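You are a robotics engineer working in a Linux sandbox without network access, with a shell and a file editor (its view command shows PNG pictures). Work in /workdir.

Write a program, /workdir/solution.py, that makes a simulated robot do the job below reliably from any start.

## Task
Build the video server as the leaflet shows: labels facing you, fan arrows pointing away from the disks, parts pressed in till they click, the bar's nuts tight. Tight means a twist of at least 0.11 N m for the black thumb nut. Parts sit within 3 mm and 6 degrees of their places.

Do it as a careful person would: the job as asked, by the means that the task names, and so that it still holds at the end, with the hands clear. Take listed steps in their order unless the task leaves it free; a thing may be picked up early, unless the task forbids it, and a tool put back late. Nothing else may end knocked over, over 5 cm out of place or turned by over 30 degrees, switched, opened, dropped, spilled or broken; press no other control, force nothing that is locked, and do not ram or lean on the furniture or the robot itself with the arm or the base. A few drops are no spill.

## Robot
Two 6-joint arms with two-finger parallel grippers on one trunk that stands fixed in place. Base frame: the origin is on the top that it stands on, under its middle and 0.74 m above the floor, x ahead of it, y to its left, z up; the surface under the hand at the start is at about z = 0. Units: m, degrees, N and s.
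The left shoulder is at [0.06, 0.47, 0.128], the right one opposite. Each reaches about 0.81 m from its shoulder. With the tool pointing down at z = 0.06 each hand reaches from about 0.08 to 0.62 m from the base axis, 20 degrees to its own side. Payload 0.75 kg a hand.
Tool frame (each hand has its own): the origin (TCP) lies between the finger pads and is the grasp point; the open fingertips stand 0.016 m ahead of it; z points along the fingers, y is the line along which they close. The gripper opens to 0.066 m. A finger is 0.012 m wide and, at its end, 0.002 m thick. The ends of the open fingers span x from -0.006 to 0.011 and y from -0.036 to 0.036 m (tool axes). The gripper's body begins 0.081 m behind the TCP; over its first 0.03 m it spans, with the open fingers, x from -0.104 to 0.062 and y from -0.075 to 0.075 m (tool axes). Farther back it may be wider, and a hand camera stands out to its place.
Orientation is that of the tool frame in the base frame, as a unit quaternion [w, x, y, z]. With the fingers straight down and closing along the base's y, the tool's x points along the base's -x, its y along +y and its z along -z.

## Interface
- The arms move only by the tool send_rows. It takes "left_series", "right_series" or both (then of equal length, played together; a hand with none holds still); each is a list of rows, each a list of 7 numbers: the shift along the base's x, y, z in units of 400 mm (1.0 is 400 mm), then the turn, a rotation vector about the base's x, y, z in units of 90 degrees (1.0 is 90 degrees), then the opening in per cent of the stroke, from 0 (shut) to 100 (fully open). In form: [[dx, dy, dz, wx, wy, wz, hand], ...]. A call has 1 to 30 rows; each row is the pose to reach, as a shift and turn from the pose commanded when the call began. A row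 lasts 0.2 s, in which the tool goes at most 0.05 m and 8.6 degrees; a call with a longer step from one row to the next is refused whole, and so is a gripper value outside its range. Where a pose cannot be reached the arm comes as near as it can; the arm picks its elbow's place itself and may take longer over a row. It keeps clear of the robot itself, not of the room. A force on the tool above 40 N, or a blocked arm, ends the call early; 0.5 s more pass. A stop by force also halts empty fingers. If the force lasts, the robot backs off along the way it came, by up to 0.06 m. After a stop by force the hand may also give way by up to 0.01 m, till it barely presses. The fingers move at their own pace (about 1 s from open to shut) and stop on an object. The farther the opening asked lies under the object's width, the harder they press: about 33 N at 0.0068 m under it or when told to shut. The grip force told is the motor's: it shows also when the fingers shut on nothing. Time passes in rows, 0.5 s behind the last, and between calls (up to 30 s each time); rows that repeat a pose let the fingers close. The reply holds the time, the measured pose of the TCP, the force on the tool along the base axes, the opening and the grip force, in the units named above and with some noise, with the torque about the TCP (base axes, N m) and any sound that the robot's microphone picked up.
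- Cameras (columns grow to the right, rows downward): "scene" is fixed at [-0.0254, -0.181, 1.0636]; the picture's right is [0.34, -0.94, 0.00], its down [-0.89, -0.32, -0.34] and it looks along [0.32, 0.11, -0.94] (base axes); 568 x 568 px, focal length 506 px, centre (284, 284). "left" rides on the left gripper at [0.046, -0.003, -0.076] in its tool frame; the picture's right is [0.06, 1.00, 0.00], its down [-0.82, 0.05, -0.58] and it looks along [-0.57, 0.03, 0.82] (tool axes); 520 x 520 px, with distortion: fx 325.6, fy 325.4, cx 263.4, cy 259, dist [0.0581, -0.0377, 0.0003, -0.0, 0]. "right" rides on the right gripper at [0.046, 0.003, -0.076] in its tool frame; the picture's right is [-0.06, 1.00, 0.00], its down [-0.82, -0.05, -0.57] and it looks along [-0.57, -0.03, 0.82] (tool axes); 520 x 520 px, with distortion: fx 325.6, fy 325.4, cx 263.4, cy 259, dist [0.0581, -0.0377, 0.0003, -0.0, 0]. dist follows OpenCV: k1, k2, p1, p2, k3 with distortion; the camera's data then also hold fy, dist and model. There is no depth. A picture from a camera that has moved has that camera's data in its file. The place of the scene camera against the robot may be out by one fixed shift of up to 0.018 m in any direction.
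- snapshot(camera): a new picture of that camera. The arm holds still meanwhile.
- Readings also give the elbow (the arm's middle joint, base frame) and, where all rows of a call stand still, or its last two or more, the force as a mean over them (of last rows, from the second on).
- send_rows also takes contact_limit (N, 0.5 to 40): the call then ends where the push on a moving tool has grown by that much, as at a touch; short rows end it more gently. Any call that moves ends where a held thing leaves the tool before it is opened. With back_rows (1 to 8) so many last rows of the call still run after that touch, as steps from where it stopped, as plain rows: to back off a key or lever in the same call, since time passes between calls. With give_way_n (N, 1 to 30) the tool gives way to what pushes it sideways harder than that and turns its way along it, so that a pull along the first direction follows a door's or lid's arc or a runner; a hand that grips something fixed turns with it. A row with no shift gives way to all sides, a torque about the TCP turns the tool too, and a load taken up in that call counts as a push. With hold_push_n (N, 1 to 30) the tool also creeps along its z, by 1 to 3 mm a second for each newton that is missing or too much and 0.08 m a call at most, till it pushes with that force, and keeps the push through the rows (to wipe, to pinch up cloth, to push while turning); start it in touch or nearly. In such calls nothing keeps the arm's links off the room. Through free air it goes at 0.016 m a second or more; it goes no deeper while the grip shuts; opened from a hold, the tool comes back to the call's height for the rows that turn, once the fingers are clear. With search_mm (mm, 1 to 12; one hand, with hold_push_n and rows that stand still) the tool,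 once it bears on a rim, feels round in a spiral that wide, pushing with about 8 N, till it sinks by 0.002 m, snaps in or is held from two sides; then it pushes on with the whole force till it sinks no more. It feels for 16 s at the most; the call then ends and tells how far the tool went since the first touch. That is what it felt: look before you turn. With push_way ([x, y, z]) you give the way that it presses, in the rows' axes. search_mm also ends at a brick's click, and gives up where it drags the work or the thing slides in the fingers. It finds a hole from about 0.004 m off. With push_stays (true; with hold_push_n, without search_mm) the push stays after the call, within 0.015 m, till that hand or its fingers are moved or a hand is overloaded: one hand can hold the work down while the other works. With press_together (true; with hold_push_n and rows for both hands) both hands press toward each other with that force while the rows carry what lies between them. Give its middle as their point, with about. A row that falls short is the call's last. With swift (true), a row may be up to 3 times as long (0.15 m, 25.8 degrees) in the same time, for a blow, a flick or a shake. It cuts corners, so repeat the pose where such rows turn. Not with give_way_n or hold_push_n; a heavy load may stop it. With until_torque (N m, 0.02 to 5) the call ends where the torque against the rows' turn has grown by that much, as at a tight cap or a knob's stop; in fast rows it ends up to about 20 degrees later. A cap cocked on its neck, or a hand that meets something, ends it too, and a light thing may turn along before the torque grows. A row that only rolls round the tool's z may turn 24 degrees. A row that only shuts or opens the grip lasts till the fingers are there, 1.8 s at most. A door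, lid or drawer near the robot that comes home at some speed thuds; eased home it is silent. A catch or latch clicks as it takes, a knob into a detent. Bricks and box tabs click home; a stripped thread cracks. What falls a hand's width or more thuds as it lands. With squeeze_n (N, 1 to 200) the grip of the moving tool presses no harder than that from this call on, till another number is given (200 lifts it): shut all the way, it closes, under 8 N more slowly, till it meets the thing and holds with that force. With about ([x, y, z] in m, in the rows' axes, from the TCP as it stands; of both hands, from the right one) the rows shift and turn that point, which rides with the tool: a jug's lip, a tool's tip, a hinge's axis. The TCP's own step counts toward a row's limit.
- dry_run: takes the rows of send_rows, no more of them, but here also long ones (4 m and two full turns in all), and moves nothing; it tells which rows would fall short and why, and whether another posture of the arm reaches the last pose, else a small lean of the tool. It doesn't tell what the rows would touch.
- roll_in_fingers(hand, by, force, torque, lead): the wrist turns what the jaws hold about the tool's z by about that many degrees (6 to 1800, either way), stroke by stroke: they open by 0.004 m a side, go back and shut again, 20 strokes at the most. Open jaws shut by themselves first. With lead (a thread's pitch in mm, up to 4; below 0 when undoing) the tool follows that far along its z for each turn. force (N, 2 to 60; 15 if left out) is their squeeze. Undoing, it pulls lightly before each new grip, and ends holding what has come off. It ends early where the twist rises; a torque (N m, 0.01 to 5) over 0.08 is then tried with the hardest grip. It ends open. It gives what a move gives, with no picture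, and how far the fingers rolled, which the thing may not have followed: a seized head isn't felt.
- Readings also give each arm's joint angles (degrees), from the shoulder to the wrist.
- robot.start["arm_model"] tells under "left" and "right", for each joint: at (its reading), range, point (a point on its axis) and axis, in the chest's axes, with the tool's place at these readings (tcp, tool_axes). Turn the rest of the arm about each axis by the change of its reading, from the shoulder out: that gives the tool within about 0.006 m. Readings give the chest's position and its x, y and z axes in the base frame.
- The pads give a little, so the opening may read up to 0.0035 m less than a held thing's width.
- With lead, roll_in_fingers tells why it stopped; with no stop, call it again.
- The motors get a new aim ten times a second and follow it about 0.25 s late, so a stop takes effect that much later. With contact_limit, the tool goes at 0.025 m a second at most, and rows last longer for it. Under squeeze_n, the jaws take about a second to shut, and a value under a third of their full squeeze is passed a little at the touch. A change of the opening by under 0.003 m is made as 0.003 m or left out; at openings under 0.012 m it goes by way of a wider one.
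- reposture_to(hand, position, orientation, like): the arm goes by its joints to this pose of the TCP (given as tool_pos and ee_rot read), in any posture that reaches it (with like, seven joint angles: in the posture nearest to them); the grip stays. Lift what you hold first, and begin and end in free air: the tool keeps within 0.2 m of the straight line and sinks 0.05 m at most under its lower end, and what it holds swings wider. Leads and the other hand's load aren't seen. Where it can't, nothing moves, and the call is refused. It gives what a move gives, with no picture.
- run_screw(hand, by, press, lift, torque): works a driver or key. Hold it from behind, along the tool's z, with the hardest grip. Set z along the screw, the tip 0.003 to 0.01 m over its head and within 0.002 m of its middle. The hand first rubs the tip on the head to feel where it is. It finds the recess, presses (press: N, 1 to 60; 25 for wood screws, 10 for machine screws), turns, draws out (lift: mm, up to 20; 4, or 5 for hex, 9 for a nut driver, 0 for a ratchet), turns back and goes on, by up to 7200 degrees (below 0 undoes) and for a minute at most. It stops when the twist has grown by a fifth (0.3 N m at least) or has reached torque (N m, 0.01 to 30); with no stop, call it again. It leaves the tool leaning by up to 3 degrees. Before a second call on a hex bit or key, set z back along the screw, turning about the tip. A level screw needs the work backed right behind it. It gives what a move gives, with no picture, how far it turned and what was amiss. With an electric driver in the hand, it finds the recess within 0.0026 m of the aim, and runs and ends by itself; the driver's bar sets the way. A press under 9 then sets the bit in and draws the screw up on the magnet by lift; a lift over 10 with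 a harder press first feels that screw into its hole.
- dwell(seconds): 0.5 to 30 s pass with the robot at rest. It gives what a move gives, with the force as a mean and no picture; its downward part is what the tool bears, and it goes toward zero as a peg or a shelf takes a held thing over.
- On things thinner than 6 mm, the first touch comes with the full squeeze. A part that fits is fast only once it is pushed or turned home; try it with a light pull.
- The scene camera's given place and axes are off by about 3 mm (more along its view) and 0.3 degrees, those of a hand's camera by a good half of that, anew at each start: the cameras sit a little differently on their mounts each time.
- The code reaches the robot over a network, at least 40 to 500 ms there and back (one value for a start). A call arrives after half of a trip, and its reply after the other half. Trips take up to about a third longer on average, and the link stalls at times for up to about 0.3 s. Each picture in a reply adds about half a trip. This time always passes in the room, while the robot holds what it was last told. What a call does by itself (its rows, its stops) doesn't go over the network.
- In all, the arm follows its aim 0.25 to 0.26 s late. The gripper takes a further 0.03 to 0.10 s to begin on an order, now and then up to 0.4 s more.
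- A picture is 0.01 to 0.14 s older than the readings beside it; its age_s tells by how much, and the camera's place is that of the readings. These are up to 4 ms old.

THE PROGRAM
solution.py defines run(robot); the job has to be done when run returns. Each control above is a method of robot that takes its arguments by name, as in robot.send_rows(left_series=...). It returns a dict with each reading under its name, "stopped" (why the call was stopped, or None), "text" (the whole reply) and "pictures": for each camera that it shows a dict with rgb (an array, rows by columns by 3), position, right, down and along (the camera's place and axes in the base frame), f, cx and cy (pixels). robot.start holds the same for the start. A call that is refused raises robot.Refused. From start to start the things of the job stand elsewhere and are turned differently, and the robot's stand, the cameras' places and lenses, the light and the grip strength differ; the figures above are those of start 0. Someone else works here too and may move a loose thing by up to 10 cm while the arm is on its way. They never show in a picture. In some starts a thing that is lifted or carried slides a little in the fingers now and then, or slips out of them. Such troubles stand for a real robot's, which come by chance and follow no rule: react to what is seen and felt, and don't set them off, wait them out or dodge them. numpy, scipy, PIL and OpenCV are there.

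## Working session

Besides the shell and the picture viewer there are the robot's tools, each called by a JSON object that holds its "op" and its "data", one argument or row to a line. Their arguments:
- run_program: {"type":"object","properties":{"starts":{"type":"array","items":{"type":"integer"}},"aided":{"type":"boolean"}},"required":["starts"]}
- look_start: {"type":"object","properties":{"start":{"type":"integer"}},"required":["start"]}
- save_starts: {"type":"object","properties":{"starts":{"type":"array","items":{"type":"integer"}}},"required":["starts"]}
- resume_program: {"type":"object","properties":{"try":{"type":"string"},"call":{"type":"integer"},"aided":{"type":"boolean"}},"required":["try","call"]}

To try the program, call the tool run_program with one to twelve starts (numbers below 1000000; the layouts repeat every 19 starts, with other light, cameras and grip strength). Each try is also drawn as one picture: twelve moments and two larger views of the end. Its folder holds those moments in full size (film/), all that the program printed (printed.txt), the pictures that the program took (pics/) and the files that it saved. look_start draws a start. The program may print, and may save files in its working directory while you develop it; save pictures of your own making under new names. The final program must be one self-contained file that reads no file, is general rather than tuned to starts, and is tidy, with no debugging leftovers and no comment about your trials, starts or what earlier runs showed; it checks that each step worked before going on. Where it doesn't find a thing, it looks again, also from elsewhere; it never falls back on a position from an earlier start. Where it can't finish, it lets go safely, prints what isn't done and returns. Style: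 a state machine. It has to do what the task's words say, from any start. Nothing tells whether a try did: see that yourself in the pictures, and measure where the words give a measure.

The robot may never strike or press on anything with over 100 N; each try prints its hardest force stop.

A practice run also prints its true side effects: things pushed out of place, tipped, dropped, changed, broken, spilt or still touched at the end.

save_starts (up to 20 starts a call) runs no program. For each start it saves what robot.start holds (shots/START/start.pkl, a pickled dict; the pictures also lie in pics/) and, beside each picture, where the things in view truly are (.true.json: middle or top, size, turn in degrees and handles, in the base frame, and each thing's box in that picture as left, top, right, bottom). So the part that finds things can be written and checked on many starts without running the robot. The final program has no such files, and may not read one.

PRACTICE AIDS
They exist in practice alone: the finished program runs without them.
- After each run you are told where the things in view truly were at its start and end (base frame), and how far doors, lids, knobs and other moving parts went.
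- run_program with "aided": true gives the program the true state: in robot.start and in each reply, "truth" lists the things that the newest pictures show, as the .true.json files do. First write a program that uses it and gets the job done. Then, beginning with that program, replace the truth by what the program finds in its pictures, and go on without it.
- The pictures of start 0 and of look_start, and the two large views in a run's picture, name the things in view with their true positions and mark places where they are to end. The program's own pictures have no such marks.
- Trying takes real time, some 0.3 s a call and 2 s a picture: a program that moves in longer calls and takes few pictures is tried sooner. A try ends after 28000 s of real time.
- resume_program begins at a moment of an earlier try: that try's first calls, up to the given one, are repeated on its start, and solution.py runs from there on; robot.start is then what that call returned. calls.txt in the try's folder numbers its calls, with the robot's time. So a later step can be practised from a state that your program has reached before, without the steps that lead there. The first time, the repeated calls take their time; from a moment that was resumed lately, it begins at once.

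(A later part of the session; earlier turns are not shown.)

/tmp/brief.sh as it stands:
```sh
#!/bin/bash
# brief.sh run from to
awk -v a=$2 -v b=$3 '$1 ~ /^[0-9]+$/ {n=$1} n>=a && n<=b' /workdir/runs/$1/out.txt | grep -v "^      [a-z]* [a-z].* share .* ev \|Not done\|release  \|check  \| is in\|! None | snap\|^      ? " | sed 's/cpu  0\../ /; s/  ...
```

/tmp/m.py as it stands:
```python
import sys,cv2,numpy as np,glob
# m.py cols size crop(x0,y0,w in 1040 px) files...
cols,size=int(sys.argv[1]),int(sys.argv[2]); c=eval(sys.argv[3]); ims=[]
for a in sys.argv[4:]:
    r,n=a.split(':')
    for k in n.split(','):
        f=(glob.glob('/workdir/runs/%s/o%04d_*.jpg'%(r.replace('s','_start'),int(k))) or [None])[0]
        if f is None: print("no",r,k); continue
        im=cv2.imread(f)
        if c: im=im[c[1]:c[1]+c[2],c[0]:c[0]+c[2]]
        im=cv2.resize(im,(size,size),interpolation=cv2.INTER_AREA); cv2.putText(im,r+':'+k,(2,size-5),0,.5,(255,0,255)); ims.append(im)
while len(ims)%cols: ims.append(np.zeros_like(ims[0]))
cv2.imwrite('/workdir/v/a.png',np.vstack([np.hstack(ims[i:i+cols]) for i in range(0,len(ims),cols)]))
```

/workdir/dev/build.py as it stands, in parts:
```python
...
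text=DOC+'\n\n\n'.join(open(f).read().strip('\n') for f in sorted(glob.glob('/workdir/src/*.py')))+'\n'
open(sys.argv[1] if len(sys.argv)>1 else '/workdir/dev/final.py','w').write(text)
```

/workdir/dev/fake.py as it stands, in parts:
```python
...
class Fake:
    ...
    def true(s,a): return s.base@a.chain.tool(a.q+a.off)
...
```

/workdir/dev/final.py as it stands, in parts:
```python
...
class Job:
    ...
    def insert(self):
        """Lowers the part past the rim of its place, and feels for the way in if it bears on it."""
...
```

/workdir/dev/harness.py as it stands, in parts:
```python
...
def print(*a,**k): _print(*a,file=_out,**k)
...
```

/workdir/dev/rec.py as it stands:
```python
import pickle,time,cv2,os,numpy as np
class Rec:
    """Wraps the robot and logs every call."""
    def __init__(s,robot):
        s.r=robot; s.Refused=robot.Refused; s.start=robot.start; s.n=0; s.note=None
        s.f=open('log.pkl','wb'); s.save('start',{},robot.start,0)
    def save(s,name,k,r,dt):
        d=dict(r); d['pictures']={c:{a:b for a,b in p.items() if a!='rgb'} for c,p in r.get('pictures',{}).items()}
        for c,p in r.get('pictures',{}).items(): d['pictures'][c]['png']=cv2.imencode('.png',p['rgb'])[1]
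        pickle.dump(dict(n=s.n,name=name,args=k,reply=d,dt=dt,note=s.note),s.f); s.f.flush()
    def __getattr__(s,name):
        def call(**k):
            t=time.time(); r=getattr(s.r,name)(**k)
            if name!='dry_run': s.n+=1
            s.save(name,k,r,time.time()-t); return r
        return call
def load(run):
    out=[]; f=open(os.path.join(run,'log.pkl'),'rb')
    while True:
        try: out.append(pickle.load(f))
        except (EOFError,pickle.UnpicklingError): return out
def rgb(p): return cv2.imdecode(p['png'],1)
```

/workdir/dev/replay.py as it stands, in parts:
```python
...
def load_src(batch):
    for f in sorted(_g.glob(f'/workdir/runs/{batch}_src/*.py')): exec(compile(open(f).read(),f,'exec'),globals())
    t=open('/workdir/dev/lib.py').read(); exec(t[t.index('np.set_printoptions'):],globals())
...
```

View /workdir/v/a.png

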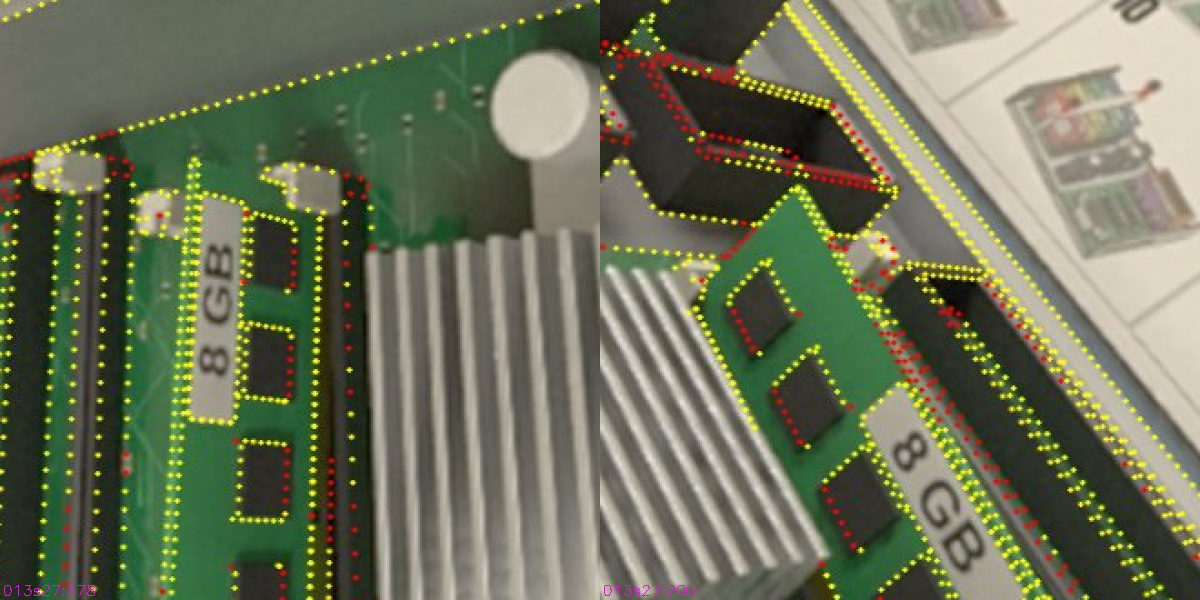

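```bash
cd /workdir; cat > /tmp/raw.py <<'E'
import sys; sys.path.insert(0,'/workdir/dev')
import rec,cv2,numpy as np
# raw.py cols size run:n:x0,y0,w[:gamma] ...
cols,size=int(sys.argv[1]),int(sys.argv[2]); T=[]; logs={}
for a in sys.argv[3:]:
    r,n,c,*g=a.split(':'); run='/workdir/runs/'+r.replace('s','_start'); L=logs.get(run) or logs.setdefault(run,rec.load(run))
    n=int(n)
    while not L[n]['reply']['pictures']: n-=1
    im=rec.rgb(list(L[n]['reply']['pictures'].values())[0])[...,::-1]
    x,y,w=map(int,c.split(',')); im=cv2.resize(im[y:y+w,x:x+w],(size,size),interpolation=cv2.INTER_CUBIC)
    if g: im=(255*(im/255.)**float(g[0])).astype(np.uint8)
    im=np.ascontiguousarray(im); cv2.putText(im,'%s:%d'%(r,n),(3,size-5),0,.45,(255,0,255)); T.append(im)
T+=[T[0]*0]*(-len(T)%cols); cv2.imwrite('/workdir/v/a.png',np.vstack([np.hstack(T[i:i+cols]) for i in range(0,len(T),cols)]))
E
python /tmp/raw.py 3 420 013s27:178:230,270,140:0.6 013s27:226:190,270,160:0.6 013s27:196:190,270,160:0.6 013s27:152:260,290,110:0.6 013s27:181:210,290,140:0.6 013s27:174:190,270,160:0.6
```

```text
(no output)
```

View /workdir/v/a.png

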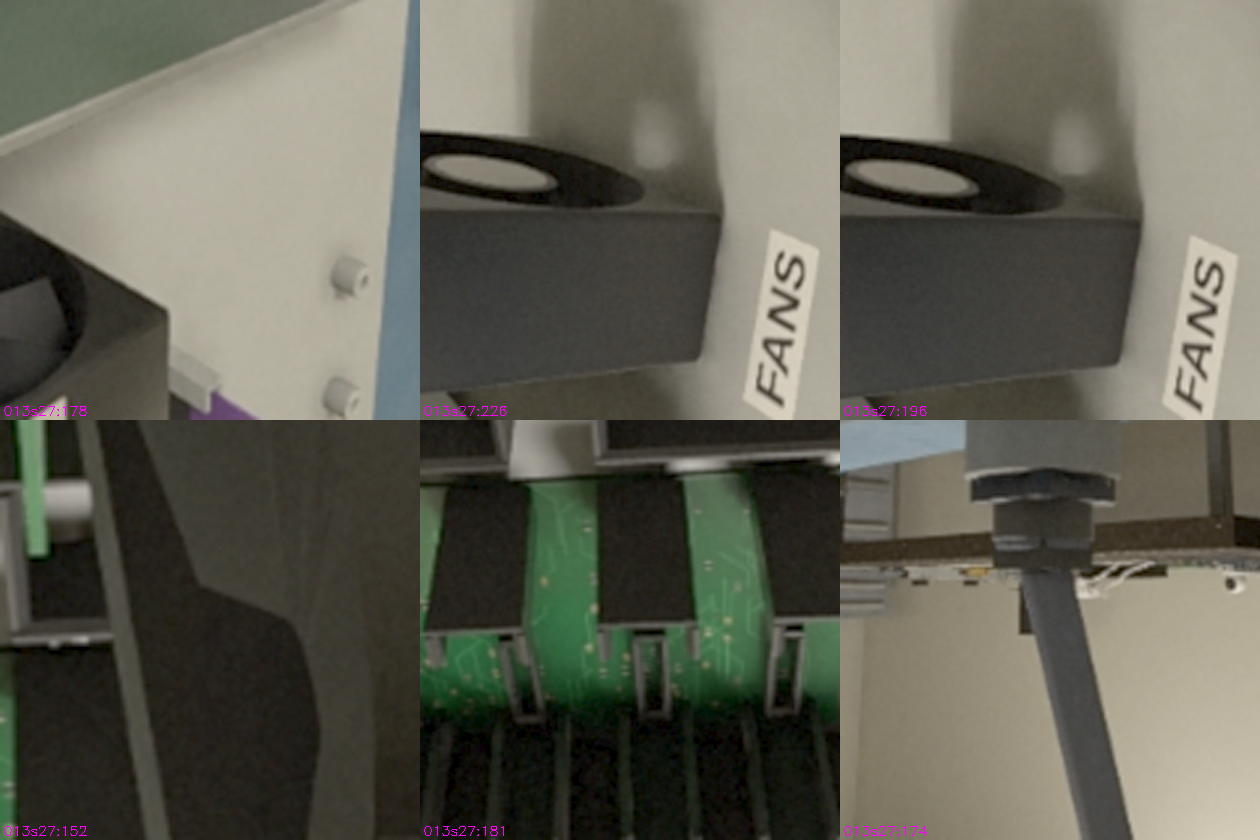

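```bash
cd /workdir; sed -i 's/\[0\])\[...,::-1\]/[0])[::-1,::-1,::-1]/' /tmp/raw.py; python /tmp/raw.py 3 400 013s27:178:210,280,160:0.6 013s27:226:170,260,200:0.6 013s27:174:170,260,200:0.6 013s27:152:260,290,130:0.6 013s27:181:210,310,150:0.6 013s27:200:220,310,150:0.6
```

```text
(no output)
```

View /workdir/v/a.png

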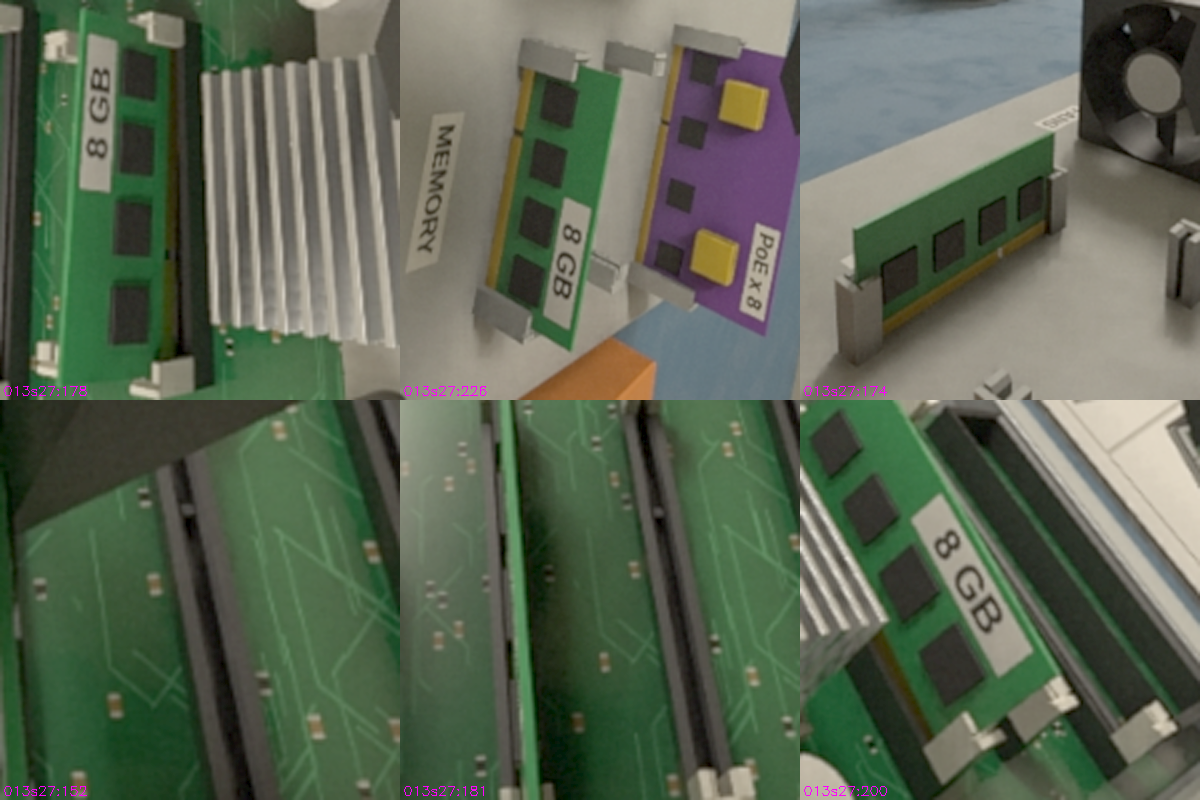

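```bash
cd /workdir; python /tmp/raw.py 3 400 013s27:207:170,200,240:0.7 013s27:222:170,260,240:0.7 013s27:232:170,280,240:0.7; cat > /tmp/calls.py <<'E'
import sys; sys.path.insert(0,'/workdir/dev')
import rec,numpy as np
L=rec.load('/workdir/runs/'+sys.argv[1].replace('s','_start')); side=sys.argv[4] if len(sys.argv)>4 else 'right'
for e in L[int(sys.argv[2]):int(sys.argv[3])+1]:
    r=e['reply']; a=e['args']
    print(e['n'],e['name'][:6],len(a.get(side+'_series',[])),{k:v for k,v in a.items() if k in('hold_push_n','search_mm','until_torque')} or '','t%.0f'%r.get('time_s',0),(np.array(r.get(side+'_tool_pos',[0]))*1e3).round(1),'F',r.get(side+'_ft_force'),'w',r.get(side+'_width'),(r.get('stopped') or '')[:110],r.get('heard') or '')
E
python /tmp/calls.py 013s27 153 164; python /tmp/calls.py 013s27 208 218
```

```text
153 send_r 3  t334 [317.  -57.8  64.1] F [1.4, 1.9, 4.2] w 0.0023  
154 send_r 3  t335 [318.4 -58.7  63.4] F [-4.3, -5.6, 0.1] w 0.0023  
155 send_r 3  t337 [319.6 -57.5  66.3] F [-4.9, -7.7, -3.0] w 0.0023  
156 send_r 3  t338 [319.3 -57.2  66.3] F [3.5, 5.1, 2.2] w 0.0023  
157 send_r 5  t340 [319.2 -56.4  60.2] F [-1.9, -2.0, 9.3] w 0.0023  
158 send_r 3 {'hold_push_n': 8, 'search_mm': 4} t344 [318.7 -58.5  54.7] F [-2.7, -3.1, -1.5] w 0.0023 stopped in row 3 (right hand): it sank and bears again, or is held from two sides; the commanded pose is now t 
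159 repost 0  t346 [318.7 -58.5  54.7] F [-1.6, -1.5, 0.5] w 0.0023  
160 send_r 4  t347 [319.  -58.3  52.1] F [-1.2, -1.7, 14.5] w 0.0023  
161 send_r 7  t350 [318.9 -58.1  51.1] F [-2.3, -4.9, 17.9] w 0.0023  
162 send_r 5 {'hold_push_n': 24} t352 [319.  -58.1  50.7] F [-1.0, -1.0, 28.7] w 0.0023  
163 send_r 3 {'hold_push_n': 28, 'search_mm': 3} t369 [318.9 -58.   48.2] F [9.3, 12.9, 11.1] w 0.0023  
164 repost 0  t370 [318.8 -58.   48.3] F [1.1, 1.8, -1.2] w 0.0023  
208 send_r 3  t477 [317.  -58.4  64.7] F [3.9, 6.6, -4.2] w 0.0023  
209 send_r 3  t478 [319.3 -55.9  67.9] F [2.4, 3.5, -5.7] w 0.0023  
210 send_r 3  t480 [319.6 -56.1  66.6] F [-3.2, -4.7, 1.2] w 0.0023  
211 send_r 3  t481 [319.1 -56.7  66.5] F [9.2, 14.5, -1.6] w 0.0023  
212 send_r 5  t483 [319.9 -56.4  60.9] F [0.4, -2.2, 9.7] w 0.0023  
213 send_r 4  t485 [319.9 -58.1  54.7] F [-1.1, -4.0, 12.3] w 0.0023  
214 send_r 4  t487 [319.8 -55.3  51.1] F [-0.2, 0.3, 8.8] w 0.0023  
215 send_r 7  t490 [319.7 -55.1  49.7] F [5.2, 7.5, 17.1] w 0.0023  
216 send_r 5 {'hold_push_n': 24} t491 [320.  -55.2  49.1] F [3.9, 5.3, 27.8] w 0.0023  
217 send_r 3 {'hold_push_n': 28, 'search_mm': 3} t509 [319.1 -58.1  42.5] F [2.6, 6.0, 10.5] w 0.0023  
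218 repost 0  t510 [319.2 -58.1  42.6] F [0.1, 1.3, -1.3] w 0.0023  
```

View /workdir/v/a.png

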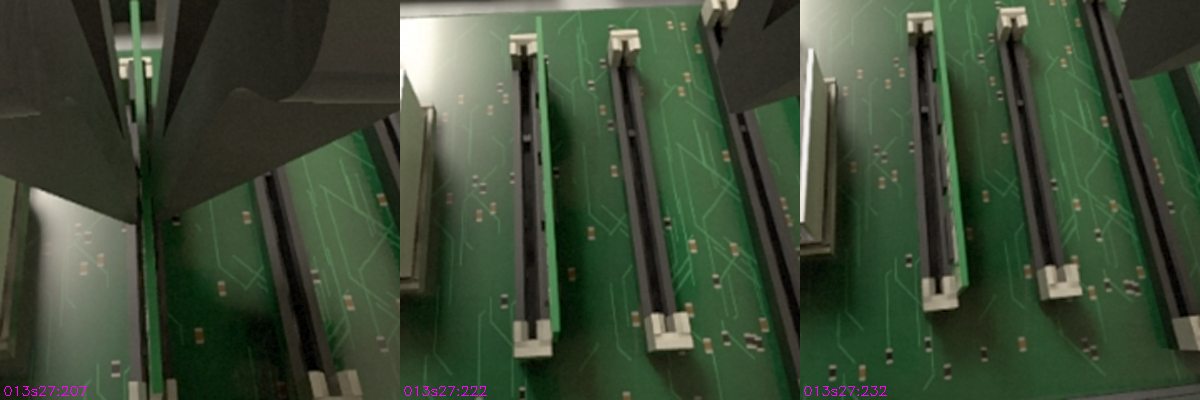

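```bash
cd /workdir; grep -n "Trouble\|moved\|force\|Not done" runs/013_start28/out.txt | cut -c1-150 | head -40; echo; /tmp/brief.sh 013_start25 172 250 130
```

```text
237:Trouble in screw: the fingers missed the nut
243:      ! stopped in row 6 (left hand): the force on the tool passed its limit at 40 N (the readings | None | []
245:Trouble in carry: the arm was stopped: stopped in row 6 (left hand): the force on the tool passed its limit at 40 N (the readings are from after t
248:      ! stopped in row 6 (left hand): the force on the tool passed its limit at 40 N (the readings | None | []
250:Trouble in carry: the arm was stopped: stopped in row 6 (left hand): the force on the tool passed its limit at 40 N (the readings are from after t
253:      ! stopped in row 6 (left hand): the force on the tool passed its limit at 40 N (the readings | None | []
255:Trouble in carry: the arm was stopped: stopped in row 6 (left hand): the force on the tool passed its limit at 40 N (the readings are from after t
258:      ! stopped in row 6 (left hand): the force on the tool passed its limit at 40 N (the readings | None | []
260:Trouble in carry: the arm was stopped: stopped in row 6 (left hand): the force on the tool passed its limit at 40 N (the readings are from after t
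263:      ! stopped in row 6 (left hand): the force on the tool passed its limit at 40 N (the readings | None | []
265:Trouble in carry: the arm was stopped: stopped in row 6 (left hand): the force on the tool passed its limit at 40 N (the readings are from after t
270:Trouble in carry: the arm was stopped: stopped in row 5 (left hand): the held thing left the tool; the commanded pose is now the measured one
303:Not done: the thumb nut.

 172 298.9 r carry share 0.77 in hand [ 0.5 0.1 -0.3 -0.1 -0.2 0.1] ev [12. 0.]
 !  3 (right hand): it sank and bears again, or is held from two sides; the com | None | []
 181 316.3 r insert height 8.5 miss [ 0.2 -0.2 0. 0.2 -0.4 0.1] c False F [0.8, 3.0, 18.8]
Trouble in insert: the camera power card sticks
 184 318.8 r recover 
 184 318.8 r plan camera power card right w1 ->seat [ 42. -90. 44.] cost 0.1 tilt 1/3 q [[51, 28, 77, -5, 75, -40], [51, 31, 78, -
 186 321.7 r carry share 0.61 in hand [ 0.2 -0.2 0.1 0.5 -1.4 0. ] ev [12. 0.]
 190 328.2 r insert height 9.2 miss [ 1. 0.1 0. 0.4 -0.4 -0. ] c False F [2.0, 3.1, 17.4]
Trouble in insert: the camera power card sticks
 moved chassis [-0.9 -0.3 -0.6]
 193 330.7 r recover 
 193 330.7 r plan camera power card right w1 ->seat [ 40. -91. 44.] cost 0.1 tilt 4/5 q [[52, 30, 73, -7, 81, -40], [52, 32, 76, -
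 195 333.7 r carry share 0.71 in hand [ 2. -0.2 0.3 0.5 -0.9 -0. ] ev [12. 0.]
 200 341.6 r insert height 8.4 miss [ 1.9 -1.8 0. 0.1 -0.4 -0. ] c False F [1.2, 2.0, 17.2]
 203 362.5 r press height 7.9 miss [ 2.7 -1.5 -0.2 -2. 2.1 0.9] c False F [-12.7, -15.6, 12.6]
Trouble in check: the camera power card has not c
 210 370.6 r recover 
 212 373.5 r examine camera power card [ 41.6 -91.4 52. ] up [-0.07 0.16 0.98] share 0.82 ev [29. 0.]
 212 373.5 r plan camera power card right w2 ->seat [ 40. -91. 44.] cost 0.5 tilt 6/5 q [[48, 29, 80, 2, 72, -44], [52, 32, 75, -8
 214 377.4 r approach camera power card [ 41.9 -91.6 53.5] up [-0.04 0.15 0.99] share 0.86 ev [29. 0.]
 217 382.6 r grasp width 0.0 miss [-0.6 -0.8 -0.4 -0.1 0. 0.2]
 220 404.1 r press height 8.3 miss [ 1.8 -2.1 -0.1 -1.7 1.8 0.2] c False F [-5.7, -8.3, 14.2]
Trouble in check: the camera power card has not c
 227 412.2 r recover 
 229 415.1 r examine camera power card [ 41.9 -91.4 52.1] up [-0.07 0.16 0.99] share 0.81 ev [48. 0.]
 229 415.1 r plan camera power card right w2 ->seat [ 40. -91. 44.] cost 0.4 tilt 6/5 q [[48, 28, 80, 1, 72, -44], [52, 32, 75, -8
 231 418.9 r approach camera power card [ 42.2 -91.6 53.7] up [-0.03 0.15 0.99] share 0.86 ev [48. 0.]
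 235 425.9 r grasp width 0.0 miss [ 0.3 1.3 -1.4 -0.1 0. 0. ]
 237 428.4 r carry share 0.70 in hand [ 0.7 -0.1 -1.4 0.4 -0.9 0.2] ev [48. 0.]
 245 440.1 r insert height 6.2 miss [ 0.9 -0.8 0. 0.1 -0.2 -0.1] c False F [-0.3, 0.6, 12.5]
 246 442.4 r press height 2.3 miss [-0.2 -0.2 -0. -0.1 0.2 -0.1] c True F [0.4, -0.4, 19.0]
```

```bash
cd /workdir; python -c "
import json,glob
f=glob.glob('shots/1/pics/*right*.true.json')[0]
for t in json.load(open(f))['things'][:3]: print(t)
"; /tmp/brief.sh 013_start28 560 699 150 | head -50
```

```text
{'name': 'disk clamp bar', 'centre': [0.345, 0.185, 0.02], 'size': [0.018, 0.186, 0.006], 'yaw': -90.0, 'tilt': 0, 'foot_top_z': [0.017, 0.023]}
{'name': 'heat sink', 'centre': [0.465, -0.225, 0.022], 'size': [0.086, 0.04, 0.028], 'yaw': -90.0, 'tilt': 0, 'foot_top_z': [0.008, 0.036], 'box': [139, 244, 209, 285]}
{'name': 'red disk drive', 'centre': [0.33, 0.285, 0.046], 'size': [0.1, 0.015, 0.076], 'yaw': -90.0, 'tilt': 0, 'foot_top_z': [0.009, 0.084]}
 592 1020.6 cpu 1.5 l screw 
Trouble in screw: the fingers missed the nut
 595 1023.9 l recover 
 597 1025.6 l examine thumb nut [ 84.1 83.7 106. ] up [ 0.02 -0.01 1. ] share 0.81
 597 1025.6 l plan thumb nut left w20 ->spot [-200. 160. 6.] cost 9.3 tilt 16/15 q [[52, 34, 61, 0, 67, 6], [79, 10, 123, 1, 32, 5]]
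 599 1028.1 l approach thumb nut [ 84.2 84. 105.9] up [-0.05 -0. 1. ] share 0.77
 602 1033.4 l grasp width 18.5 miss [ 0.3 -0.3 -1. -0.2 -0.1 0.1]
 !  6 (left hand): the force on the tool passed its limit at 40 N (the readings | None | []
 603 1035.2 l carry share 0.77 in hand [ 0.2 0. -1. 0. 0.2 0. ]
Trouble in carry: the arm was stopped:  6 (left hand): the force on the tool passed its limit at 40 N (the readings are from after the stop); the comm
 606 1037.4 l recover 
 606 1037.4 l plan thumb nut left w20 ->spot [-200. 160. 6.] cost 9.0 tilt 16/21 q [[52, 32, 63, 1, 68, 6], [79, 7, 128, 0, 23, 5]]
 !  6 (left hand): the force on the tool passed its limit at 40 N (the readings | None | []
 607 1039.5 l carry share 0.59 in hand [ 0. 0. 0. 0. -0. 0.]
Trouble in carry: the arm was stopped:  6 (left hand): the force on the tool passed its limit at 40 N (the readings are from after the stop); the comm
 610 1041.7 l recover 
 610 1041.7 l plan thumb nut left w20 ->spot [-200. 160. 6.] cost 9.0 tilt 13/21 q [[52, 32, 62, 2, 72, 5], [79, 7, 128, -1, 23, 6]]
 !  6 (left hand): the force on the tool passed its limit at 40 N (the readings | None | []
 611 1043.8 l carry share 0.71 in hand [ 0. 0. 0. 0. 0. -0.]
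Trouble in carry: the arm was stopped:  6 (left hand): the force on the tool passed its limit at 40 N (the readings are from after the stop); the comm
 614 1045.9 l recover 
 614 1045.9 l plan thumb nut left w20 ->spot [-200. 160. 6.] cost 9.0 tilt 11/21 q [[52, 32, 63, 2, 74, 5], [79, 7, 128, -1, 23, 6]]
 !  6 (left hand): the force on the tool passed its limit at 40 N (the readings | None | []
 615 1048.0 l carry share 0.55 in hand [ 0. 0. 0. -0. -0. 0.]
Trouble in carry: the arm was stopped:  6 (left hand): the force on the tool passed its limit at 40 N (the readings are from after the stop); the comm
 618 1050.2 l recover 
 618 1050.2 l plan thumb nut left w20 ->spot [-200. 160. 6.] cost 9.0 tilt 9/21 q [[52, 32, 62, 2, 76, 4], [79, 7, 128, -2, 23, 7]]
 !  6 (left hand): the force on the tool passed its limit at 40 N (the readings | None | []
 619 1052.2 l carry share 0.49 in hand [ 0. 0. 0. -0. 0. 0.]
Trouble in carry: the arm was stopped:  6 (left hand): the force on the tool passed its limit at 40 N (the readings are from after the stop); the comm
 622 1054.4 l recover 
 622 1054.4 l plan thumb nut left w20 ->spot [-200. 160. 6.] cost 9.0 tilt 8/21 q [[52, 32, 62, 3, 77, 3], [79, 7, 128, -3, 23, 8]]
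 !  5 (left hand): the held thing left the tool None | []
 623 1056.3 l carry share 0.40 in hand [ 0. 0. 0. -0. 0. -0.]
Trouble in carry: the arm was stopped:  5 (left hand): the held thing left the tool; the commanded pose is now the measured one
 626 1059.5 l recover 
 628 1061.3 l search missing {'thumb nut': 1} at [ 55.01 109.26]
 630 1065.4 l search missing {'thumb nut': 1} at [133.01 46.96]
 632 1069.2 l search missing {'thumb nut': 1} at [ -8. 200.]
 634 1072.4 l search missing {'thumb nut': 1} at [ 94.66 165.82]
 636 1075.6 cpu 1.0 l search missing {'thumb nut': 1} at [ 66.4 172.79]
 638 1078.8 l search missing {'thumb nut': 1} at [164. 132.]
 640 1081.7 cpu 1.1 l search missing {'thumb nut': 1} at [ -5.46 163.92]
 642 1085.1 l search missing {'thumb nut': 1} at [ 31.41 168.46]
 644 1089.3 l search missing {'thumb nut': 1} at [-96. 518.]
 646 1093.2 l search missing {'thumb nut': 1} at [118. 22.]
 649 1100.3 r search missing {'thumb nut': 1} at [ 101.7 -175.16]
 652 1106.5 l search missing {'thumb nut': 1} at [-276. 356.]
 654 1109.5 cpu 1.0 l search missing {'thumb nut': 1} at [-120.77 154.31]
 656 1113.9 cpu 1.0 l search missing {'thumb nut': 1} at [128.18 155.93]
```

```bash
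cd /workdir; /tmp/brief.sh 013_start28 420 592 150 | tail -22; python /tmp/calls.py 013s28 556 594 left | cut -c1-150
```

```text
 422 730.7 l grasp width 18.8 miss [ 0.1 0.5 -0.5 -0.2 -0.1 0. ]
 424 736.8 l carry share 0.85 in hand [-0.2 0. -1.5 -0.4 -0.1 0. ]
 426 739.9 l insert height 4.9 miss [ 0.2 0.2 0. 0.1 -0.1 0.2] c False F [1.3, -1.5, 11.7]
 !  16 (left hand): the torque grew by the amount asked None | []
 !  4 (left hand): the torque grew by the amount asked None | []
 !  4 (left hand): the torque grew by the amount asked None | []
 494 844.5 l screw 
 499 849.4 l plan thumb nut left w20 ->spot [-200. 160. 6.] cost 10.5 tilt 15/15 q [[23, 40, 70, 1, 54, 8], [79, 10, 123, 1, 32, 5]]
 502 856.4 l approach thumb nut [254. 307.8 6.2] up [-0. 0. 1.] share 0.98
 505 862.0 l grasp width 18.5 miss [ 1.2 3.3 -0. 0.1 0. 0.2]
 508 869.6 l carry share 0.98 in hand [-0.1 0.1 -0.2 -0.2 -1.2 0. ]
 510 872.5 l set_down height 0.3 miss [ 0. -1.3 -0. -0.4 -0.2 -0.2] c False F [0.1, -1.3, 4.6]
 513 876.0 l plan thumb nut left w20 ->seat [ 84. 84. 105.] cost 2.5 tilt 0/10 q [[78, 17, 110, 3, 52, 2], [51, 40, 51, 3, 79, 154]]
 515 877.9 l approach thumb nut [-200.2 159.2 6.2] up [-0. 0. 1.] share 0.95
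 518 882.7 l grasp width 18.2 miss [ 0.2 -0.1 0.5 0.2 0.1 0.1]
 521 890.9 l carry share 0.43 in hand [-0. -0.1 -0.2 -0.1 1.3 0. ]
 !  3 (left hand): it sank and bears again, or is held from two sides None | []
 524 900.9 l insert height 4.8 miss [-0. -0. 0. -0. -0. 0.] c False F [4.9, -6.7, 2.8]
 !  13 (left hand): the torque grew by the amount asked None | []
 !  6 (left hand): the torque grew by the amount asked None | []
 592 1020.6 cpu 1.5 l screw 
Trouble in screw: the fingers missed the nut
556 send_r 3  t962 [413.9  15.8 121.4] F [8.2, -9.8, 3.3] w 0.0304  
557 send_r 1  t963 [415.2  16.3 121.4] F [8.9, -11.2, 3.7] w 0.0188  
558 send_r 2  t964 [415.2  16.3 121.3] F [7.4, -9.5, 5.7] w 0.0185  
559 send_r 16 {'until_torque': 0.16} t969 [415.4  16.3 122.4] F [7.7, -10.1, 6.0] w 0.0182  
560 send_r 1  t970 [415.6  16.1 122.2] F [7.5, -8.3, 3.9] w 0.0304  
561 send_r 1  t971 [415.5  16.  130.2] F [-6.6, 6.6, -5.6] w 0.0304  
562 send_r 16 {'until_torque': 5} t974 [415.6  15.4 135.6] F [-3.5, 3.8, -1.7] w 0.0304  
563 snapsh 0  t0 [0.] F None w None  
564 send_r 4  t976 [415.2  16.2 121.4] F [10.6, -13.3, 3.0] w 0.0304  
565 send_r 1  t977 [415.2  16.2 119.3] F [13.0, -17.7, 4.4] w 0.0188  
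566 send_r 2  t978 [415.2  16.1 119.2] F [8.5, -9.6, 5.5] w 0.0188  
567 send_r 16 {'until_torque': 0.16} t984 [415.5  16.3 120.1] F [-9.0, 10.8, 0.0] w 0.0185  
568 send_r 1  t985 [415.   15.8 120.1] F [4.3, -4.5, 2.9] w 0.0304  
569 send_r 1  t986 [415.5  15.2 131. ] F [-2.6, 2.3, -4.7] w 0.0304  
570 send_r 16 {'until_torque': 5} t990 [416.2  15.3 130.7] F [15.6, -19.2, 3.1] w 0.0304  
571 snapsh 0  t0 [0.] F None w None  
572 send_r 3  t991 [415.5  16.8 120.7] F [-1.6, 1.4, 3.4] w 0.0304  
573 send_r 1  t992 [415.1  16.3 118.7] F [-7.6, 11.2, -0.1] w 0.0188  
574 send_r 2  t994 [415.2  16.2 118.7] F [10.3, -13.4, 6.8] w 0.0188  
575 send_r 16 {'until_torque': 0.16} t998 [415.   16.4 119.9] F [6.6, -7.1, 3.1] w 0.0195 stopped in row 13 (left hand): the torque grew by the amount
576 repost 0  t999 [415.   16.3 119.9] F [6.2, -8.1, 2.0] w 0.0195  
577 send_r 1  t1000 [415.4  15.6 120.3] F [4.8, -5.9, 1.2] w 0.0304  
578 send_r 1  t1001 [416.1  15.7 129.8] F [-12.2, 16.1, -4.6] w 0.0304  
579 send_r 7 {'until_torque': 5} t1003 [416.   15.4 129.3] F [-0.3, 1.8, 1.7] w 0.0304  
580 snapsh 0  t0 [0.] F None w None  
581 send_r 3  t1004 [417.1  14.6 123.2] F [14.2, -17.8, 3.6] w 0.0304  
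582 send_r 3  t1006 [417.4  15.8 118.8] F [15.7, -19.6, 1.4] w 0.0304  
583 send_r 1  t1007 [417.4  15.8 118.9] F [8.4, -9.4, 0.0] w 0.0191  
584 send_r 2  t1008 [417.4  15.8 118.8] F [-0.4, 0.8, 0.1] w 0.0191  
585 send_r 26 {'until_torque': 0.2} t1009 [416.2  15.6 118.6] F [4.6, -4.5, 2.3] w 0.0185 stopped in row 6 (left hand): the torque grew by the amount 
586 repost 0  t1010 [416.2  15.6 118.6] F [12.6, -15.2, 7.1] w 0.0182  
587 send_r 1  t1011 [416.5  15.3 120.1] F [-9.9, 10.9, -4.6] w 0.0304  
588 send_r 1  t1012 [416.2  14.9 128.6] F [2.4, -3.2, -5.8] w 0.0304  
589 send_r 3 {'until_torque': 5} t1013 [416.3  14.6 129.5] F [11.8, -14.0, 1.9] w 0.0304  
590 snapsh 0  t0 [0.] F None w None  
591 send_r 3  t1015 [416.9  15.7 120.1] F [1.4, -2.7, 4.8] w 0.0304  
592 send_r 1  t1021 [416.3  16.7 117. ] F [-8.7, 8.0, 1.3] w 0.0211  
593 send_r 2  t1022 [416.   16.6 117. ] F [3.9, -7.3, 3.4] w 0.0208  
594 send_r 1  t1023 [416.8  17.1 117.3] F [2.3, -0.8, 0.0] w 0.0307  
```

```bash
cd /workdir; python /tmp/raw.py 4 330 013s25:172:110,170,340:0.7 013s25:184:110,170,340:0.7 013s25:186:110,170,340:0.7 013s25:195:110,170,340:0.7; cp v/a.png v/b.png; python /tmp/m.py 4 330 "(220,340,680)" 013s25:172,184,186,195; python -c "
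import cv2,numpy as np
cv2.imwrite('/workdir/v/a.png',np.vstack([cv2.imread('/workdir/v/b.png'),cv2.imread('/workdir/v/a.png')]))"; python /tmp/calls.py 013s25 173 183 | cut -c1-150
```

```text
173 send_r 3  t301 [ 377.7 -106.5   80.9] F [0.8, 0.7, 4.1] w 0.0003  
174 send_r 3  t302 [ 378.  -105.4   80.4] F [-6.8, -7.7, -0.4] w 0.0003  
175 send_r 3  t304 [ 378.3 -104.7   83.8] F [-1.9, -1.9, -5.4] w 0.0003  
176 send_r 3  t305 [ 378.5 -104.8   84. ] F [9.4, 13.2, 0.3] w 0.0003  
177 send_r 3  t306 [ 379.6 -106.4   81.7] F [6.5, 7.6, -2.7] w 0.0003  
178 send_r 4  t308 [ 380.  -106.    79.1] F [-3.6, -4.4, 13.6] w 0.0003  
179 send_r 3 {'hold_push_n': 8, 'search_mm': 4} t314 [ 379.2 -108.6   73.4] F [-4.1, -4.9, -1.1] w 0.0003 stopped in row 3 (right hand): it sank and b
180 repost 0  t315 [ 379.  -108.5   73.4] F [-0.3, 0.6, 0.1] w 0.0003  
181 send_r 4  t316 [ 379.4 -108.7   70.6] F [0.8, 3.0, 18.8] w 0.0003  
182 send_r 2  t317 [ 378.9 -108.5   70.7] F [2.9, 2.3, -0.2] w 0.0003  
183 send_r 3  t319 [ 379.6 -107.1   92.6] F [1.9, 1.6, -7.0] w 0.0003  
```

View /workdir/v/a.png

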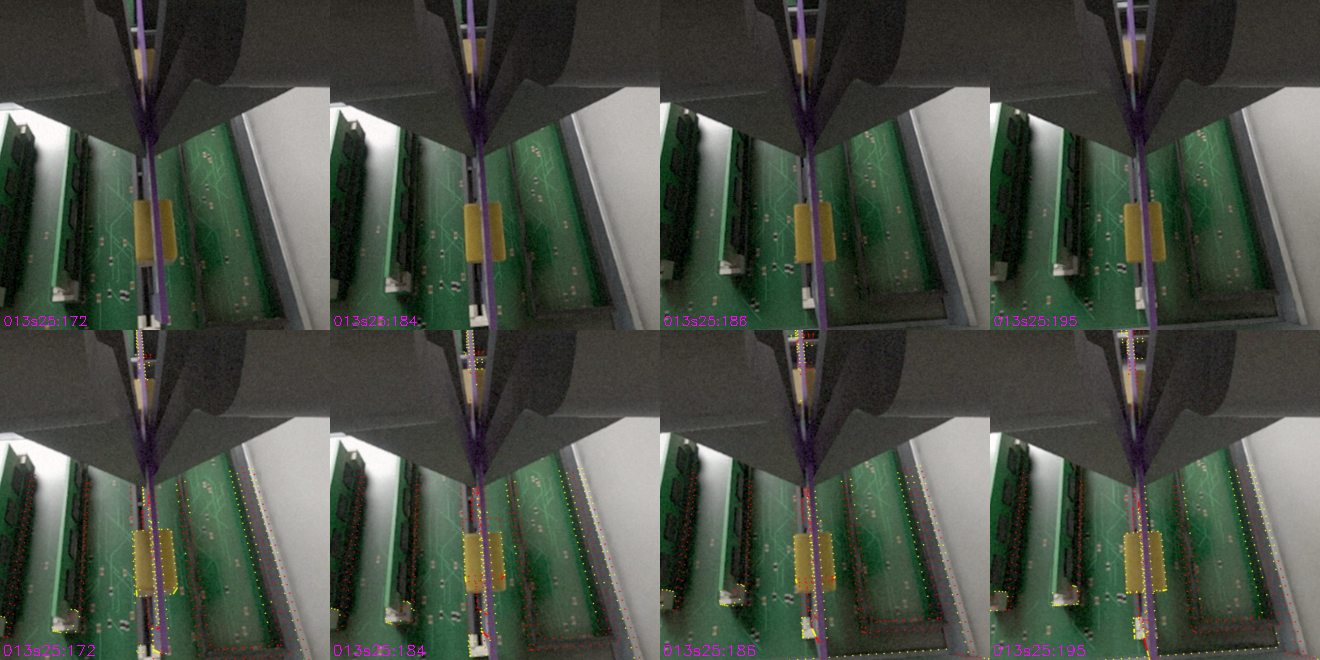

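```bash
cd /workdir; cat src/e_kinematics.py | sed -n 1,75p; cat dev/lagdata.py | head -40
```

```text
# ----------------------------------------------------------------------------
# An arm's kinematics, and its calibration against the kit
# ----------------------------------------------------------------------------

def spin(axis, angles):
    """Rotation matrices about a main axis, for any array of angles."""
    c, s = np.cos(rad(angles)), np.sin(rad(angles))
    i, j = (axis + 1) % 3, (axis + 2) % 3
    matrices = np.zeros(np.shape(angles) + (3, 3))
    matrices[..., axis, axis] = 1
    matrices[..., i, i], matrices[..., j, j], matrices[..., j, i], matrices[..., i, j] = c, c, s, -s
    return matrices


class Chain:
    """The six joints of one arm, in the robot's base frame. All methods take arrays."""

    UPPER, FORE, HAND, CRANK = 305.85, 300.0, 199.7, 11.227
    LOW, HIGH = np.array([-175, -104, 2, -175, 10, -175.0]), np.array([175, 70, 178, 175, 126, 175.0])
    TO_TOOL = ry(90)[:3, :3]

    def __init__(self, side):
        self.sign = 1 if side == "right" else -1
        self.shoulder = np.array([60.0, -470.0 * self.sign, 128.0])

    def links(self, q):
        """The tool's pose, and a point and the direction of each joint's axis."""
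        q, sign = np.moveaxis(q, -1, 0), self.sign
        waist = spin(2, sign * q[0])
        upper, fore = waist @ spin(1, q[1] + self.CRANK - 90), waist @ spin(1, q[1] + q[2] - 90)
        rolled = fore @ spin(0, sign * q[3])
        hand = rolled @ spin(1, q[4]) @ spin(0, sign * q[5])
        elbow = self.shoulder + self.UPPER * upper[..., 0]
        wrist = elbow + self.FORE * fore[..., 0]
        pose = np.zeros(q.shape[1:] + (4, 4))
        pose[..., :3, :3], pose[..., :3, 3], pose[..., 3, 3] = hand @ self.TO_TOOL, wrist + self.HAND * hand[..., 0], 1
        shoulder = np.broadcast_to(self.shoulder, elbow.shape)
        points = np.stack([shoulder, shoulder, elbow, wrist, wrist, wrist], -2)
        axes = np.stack([sign * waist[..., 2], waist[..., 1], waist[..., 1],
                         sign * fore[..., 0], rolled[..., 1], sign * hand[..., 0]], -2)
        return pose, points, axes

    def tool(self, q):
        return self.links(q)[0]

    def jacobian(self, q, point):
        """The step of a frame at this point of the hand for a degree of each joint."""
        _, points, axes = self.links(q)
        return np.c_[rad(np.cross(axes, point - points)), axes].T

    def joints(self, pose):
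        """Joint angles for a tool pose; not a number where it is out of reach."""
        wrist = pose[..., :3, 3] - self.HAND * pose[..., :3, 2] - self.shoulder
        heading = deg(np.arctan2(wrist[..., 1], wrist[..., 0]))
        cosine = ((wrist ** 2).sum(-1) - self.UPPER ** 2 - self.FORE ** 2) / (2 * self.UPPER * self.FORE)
        bend = np.arccos(np.where(np.abs(cosine) <= 1, cosine, np.nan))
        rise = np.arctan2(wrist[..., 2], np.hypot(wrist[..., 0], wrist[..., 1]))
        rise = rise + np.arctan2(self.FORE * np.sin(bend), self.UPPER + self.FORE * np.cos(bend))
        lean, bend = 90 - deg(rise) - self.CRANK, deg(bend) + self.CRANK
        fore = spin(2, heading) @ spin(1, lean + bend - 90)
        m = np.swapaxes(fore, -1, -2) @ pose[..., :3, :3] @ self.TO_TOOL.T
        roll, twist = deg(np.arctan2(m[..., 1, 0], -m[..., 2, 0])), deg(np.arctan2(m[..., 0, 1], m[..., 0, 2]))
        return np.stack([self.sign * heading, lean, bend, self.sign * roll,
                         deg(np.arccos(np.clip(m[..., 0, 0], -1, 1))), self.sign * twist], -1)


class Calibration:
    """Where an arm truly is: its base in the kit's frame, the offsets of its joints and
    the place of its camera, fitted to all sightings of the kit."""

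    PRIOR = spread(40, 40, 2, 0.3, 0.3, 5, *[2.0] * 6, 2, 2, 2, 0.3, 0.3, 0.3)
    SCATTER = spread(0.25, 0.25, 0.25, 0.06, 0.06, 0.06)

    def __init__(self, chain, base, mount):
        self.chain, self.first_base, self.first_mount = chain, base, mount
import sys; sys.path.insert(0,'/workdir/dev')
exec(open('/workdir/dev/lib.py').read())
from rec import load
def rpose(r,s):
    w,x,y,z=r[s+'_ee_rot']; T=shift(*1000*np.array(r[s+'_tool_pos'])); T[:3,:3]=Rotation.from_quat([x,y,z,w]).as_matrix(); return T
def calls(run,side):
    """per call: dict(kind, aims (rows), q, snap q, t)"""
    L=load(run); ch=Chain(side); mount=inv(rpose(L[0]['reply'],side))@camera_pose(L[0]['reply']['pictures'][side]); cmd=None; out=[]
    for c in L[1:]:
        k,r=c['args'],c['reply']
        if c['name']=='snapshot':
            if k['camera']==side and out: out[-1].setdefault('snaps',[]).append(ch.joints(camera_pose(r['pictures'][side])@inv(mount)))
            continue
        if c['name']=='reposture_to' and k['hand']==side:
            w,x,y,z=k['orientation']; cmd=shift(*1000*np.array(k['position'])); cmd[:3,:3]=Rotation.from_quat([x,y,z,w]).as_matrix(); aims=[ch.joints(cmd)]; kind='repo'
        elif c['name']=='send_rows' and side+'_series' in k:
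            rows=k[side+'_series']; kind='move' if np.abs(np.array(rows)[:,:6]).max()>1e-9 else 'still'
            if cmd is not None: P=[nudged(cmd,np.array(x[:6])*np.repeat([400,90],3)) for x in rows]; aims=ch.joints(np.array(P)); cmd=P[-1]
            if r['stopped'] or 'hold_push_n' in k: cmd=None
            if cmd is None: aims=None; kind='lost'
        else: continue
        out.append(dict(n=c['n'],kind=kind,aims=aims,q=ch.joints(rpose(r,side)),t=r['time_s'],F=np.array(r[side+'_ft_force']),M=np.array(r[side+'_moment']),w=r[side+'_width']*1e3,args=k,g=r[side+'_finger_force']))
    return out
if __name__=='__main__':
    C=calls(sys.argv[1],sys.argv[2]); p=None; ch=Chain(sys.argv[2])
    f=lambda v:' '.join('%6.2f'%x for x in v)
    for c in C[int(sys.argv[3]):int(sys.argv[4])]:
        if c['aims'] is not None and p is not None: print('%3d %-5s %2d'%(c['n'],c['kind'],len(c['aims'])),'dq',f(c['q']-p),'| lag',f(c['aims'][-1]-c['q']),('| snap '+f(c['snaps'][-1]-c['q'])) if 'snaps' in c else '')
        else: print(c['n'],c['kind'])
        p=c['snaps'][-1] if 'snaps' in c else c['q']
```

```bash
cd /workdir; python dev/lagdata.py runs/013_start25 right 128 142 | cut -c1-120; echo; python dev/lagdata.py runs/013_start27 right 100 125 | cut -c1-120; python - <<'E'
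import sys; sys.path.insert(0,'/workdir/dev')
import rec
L=rec.load('/workdir/runs/013_start25'); print(L[175]['reply']['text'][:900]); print(L[175]['args'])
E
```

```text
180 repo
181 move   4 dq   0.01  -0.11   0.75  -0.19  -1.08   0.13 | lag  -0.00   0.59   0.11   0.03  -0.79   0.10 
182 move   2 dq   0.06  -0.04   0.04  -0.00  -0.00   0.06 | lag  -0.12  -1.01  -0.59  -0.04  -0.02  -0.13 
183 move   3 dq   0.04  -0.95  -2.77   0.09   3.72  -0.11 | lag   0.04  -2.21  -0.60  -0.20   0.12   0.08 | snap   0.21 
185 move   8 dq   0.42   1.44  -1.52  -1.61   2.71   0.19 | lag   0.18  -0.29  -0.31  -0.22  -0.01   0.02 | snap   0.19 
187 move   3 dq   0.31   1.30  -0.58  -0.79   0.60   0.47 | lag  -0.01  -0.26  -1.00  -0.00   0.20  -0.20 
188 move   4 dq  -0.15   0.20   1.07   0.15  -1.57  -0.50 | lag  -0.10   0.09  -0.22   0.14  -0.16   0.08 
189 move   4 dq  -0.06   0.18   0.33  -0.04  -0.72   0.18 | lag  -0.03   0.42   0.29   0.17  -0.76   0.27 
190 move   4 dq   0.02  -0.06   0.14  -0.01  -0.19   0.12 | lag   0.08   0.55   0.24   0.17  -0.74   0.16 
191 move   2 dq  -0.02  -0.09   0.17   0.10  -0.20  -0.03 | lag   0.00  -0.99  -0.72  -0.10   0.21  -0.04 
192 move   3 dq   0.11  -0.96  -2.89   0.12   4.06  -0.30 | lag  -0.03  -2.17  -0.56   0.04  -0.22  -0.10 | snap   0.21 
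194 move   8 dq   0.15   0.28   0.38  -0.59   0.19   1.29 | lag   0.10  -0.44  -0.05  -0.09  -0.18  -0.14 | snap   0.16 
196 move   3 dq  -0.13   1.07  -0.32  -0.03  -0.28   0.02 | lag   0.28  -0.36  -0.92  -0.28   0.47  -0.02 
197 move   3 dq   0.12   0.05  -0.05  -0.20   0.25  -0.18 | lag   0.27  -0.87  -0.52  -0.17   0.29   0.14 

173 move
175 move   2 dq  -0.37  -0.22   0.33  -0.05   0.11  -0.53 | lag  -0.08  -0.63  -0.42   0.19   0.15   0.14 
176 move   3 dq  -0.21  -1.64  -0.95  -0.07   2.35   1.28 | lag  -0.07  -1.18  -0.90   0.04   0.39   0.19 
177 move  29 dq  70.12  -1.66   7.49 -99.52 -45.20 -12.89 | lag   0.19  -0.06  -0.75  -0.17   0.18  -0.56 | snap   0.15 
179 move  30 dq -21.47  16.36 -41.60  67.31  33.23 121.80 | lag  -0.15  -0.28  -0.91   0.23  -0.31   0.05 
180 move   3 dq  -0.10   1.22  -0.09   0.10  -1.27  -0.06 | lag  -0.05  -0.25  -0.82   0.14  -0.29   0.11 | snap  -0.01 
182 still  1 dq   0.00  -0.21   0.30   0.14  -0.12   0.06 | lag  -0.04  -0.33  -0.67   0.13  -0.36   0.12 
183 move   7 dq  -0.08   2.35   6.39   0.64  -9.76  -1.56 | lag  -0.14  -0.34  -0.06   0.02  -0.27   0.06 
184 still  1 dq  -0.06  -0.05   0.13   0.11  -0.22  -0.11 | lag  -0.08  -0.29  -0.19  -0.09  -0.05   0.17 
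185 move   8 dq   0.79   2.91  -5.05  -1.97   6.39   1.69 | lag   0.20   1.29   0.66   0.09  -0.04   0.12 
186 lost
187 lost
188 repo   1 dq   0.06  -0.07   0.12  -0.14  -0.13   0.11 | lag  -0.06  -1.04  -0.61   0.18   0.16  -0.18 
189 still  1 dq   0.01   0.04  -0.08   0.12   0.01  -0.03 | lag  -0.06  -1.09  -0.53   0.07   0.15  -0.15 
190 move   4 dq   0.04  -2.32  -3.83   0.09   6.01  -0.08 | lag   0.14  -1.88  -1.03  -0.11   0.42   0.02 
191 still  1 dq   0.05  -0.14  -0.53  -0.14   0.58   0.07 | lag   0.09  -1.74  -0.50   0.03  -0.16  -0.06 | snap  -0.07 
193 move   2 dq   0.05  -0.30   0.46  -0.04  -0.39   0.14 | lag   0.03  -1.11  -0.42   0.06   0.17  -0.09 
194 move   3 dq   0.06  -0.54  -1.95  -0.02   2.37   0.05 | lag   0.11  -1.99  -0.81   0.00   0.28  -0.13 
195 move  16 dq  29.61  -6.21  49.23 -46.45   9.96  58.91 | lag   0.15   0.03  -0.01  -0.40   0.49   0.36 | snap  -0.20 
197 move   2 dq   0.16   0.06   0.19   0.20  -0.14   0.18 | lag   0.02  -0.65  -0.14  -0.28   0.25   0.23 
198 move   3 dq   0.05  -2.08  -0.27  -0.21   2.03  -1.85 | lag   0.13  -1.49  -0.39  -0.34   0.19  -0.07 
199 move  16 dq  -4.22  -5.72  -9.03 -10.95 -35.95  27.81 | lag  -0.15  -0.36   0.12  -0.64  -0.24   0.33 | snap  -0.12 
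201 move  14 dq -26.00   8.54 -29.75  58.80  12.62 -83.81 | lag  -0.15  -0.35  -0.82   0.33   0.11  -0.33 | snap  -0.05 
203 still  1 dq   0.06  -0.26   0.46   0.09  -0.27   0.02 | lag  -0.16  -0.33  -0.86   0.36   0.24  -0.34 
204 move   7 dq  -0.10   2.93   4.81   0.21  -7.75  -1.17 | lag  -0.13  -0.14  -0.34   0.19   0.16  -0.35 
time_s: 303.5
left_tool_pos: [0.2794, 0.4322, 0.2824]
left_ee_rot: [0.007, 0.087, 0.996, 0.001]
left_ft_force: [0.4, 0.7, 0.1]
left_mean force: [-0.1, 0.21, 0.07]
left_moment: [-0.01, 0.02, 0.01]
left_width: 0.066
left_finger_force: 0.0
left_joint angles: [10.0, -25.3, 0.0, 104.2, -0.2, 100.3, -0.1]
left_elbow: [-0.013, 0.483, 0.425]
right_tool_pos: [0.3783, -0.1047, 0.0838]
right_ee_rot: [0.0, 0.722, -0.69, 0.041]
right_ft_force: [-1.9, -1.9, -5.4]
right_mean force: [-2.38, -1.63, -5.62]
right_moment: [0.2, -0.25, -0.02]
right_width: 0.0003
right_finger_force: 31.1
right_joint angles: [50.9, 28.7, 0.0, 76.7, -4.9, 75.1, -40.5]
right_elbow: [0.1839, -0.318, 0.3631]
right joints allow a turn about the tool's z of: [210.0, -130.0]
chest position: [0.0001, 0.0001, 0.128]
chest axes: [[1.0, 0.0, 0.0], [0.0, 1.0, 0.0], [0.0, 0.0, 1.0]]
{'right_series': [[0.0028819634883241463, 0.0001819028248233323, 0.033578628511023965, 0.013015094064332227, -0.00955324032892036, -0.0008352969187497897, 0.0], [0.0028819634883241463, 0.0001819028248233323, 0.033578628511023965, 0.013015094064332227, -0.00955324032892036, -0.0008352969187497897, 0.0], [0.0028819634883241463, 0.0001819028248233323, 0.033578628511023965, 0.013015094064332227, -0.00955324032892036, -0.0008352969187497897, 0.0]]}
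```

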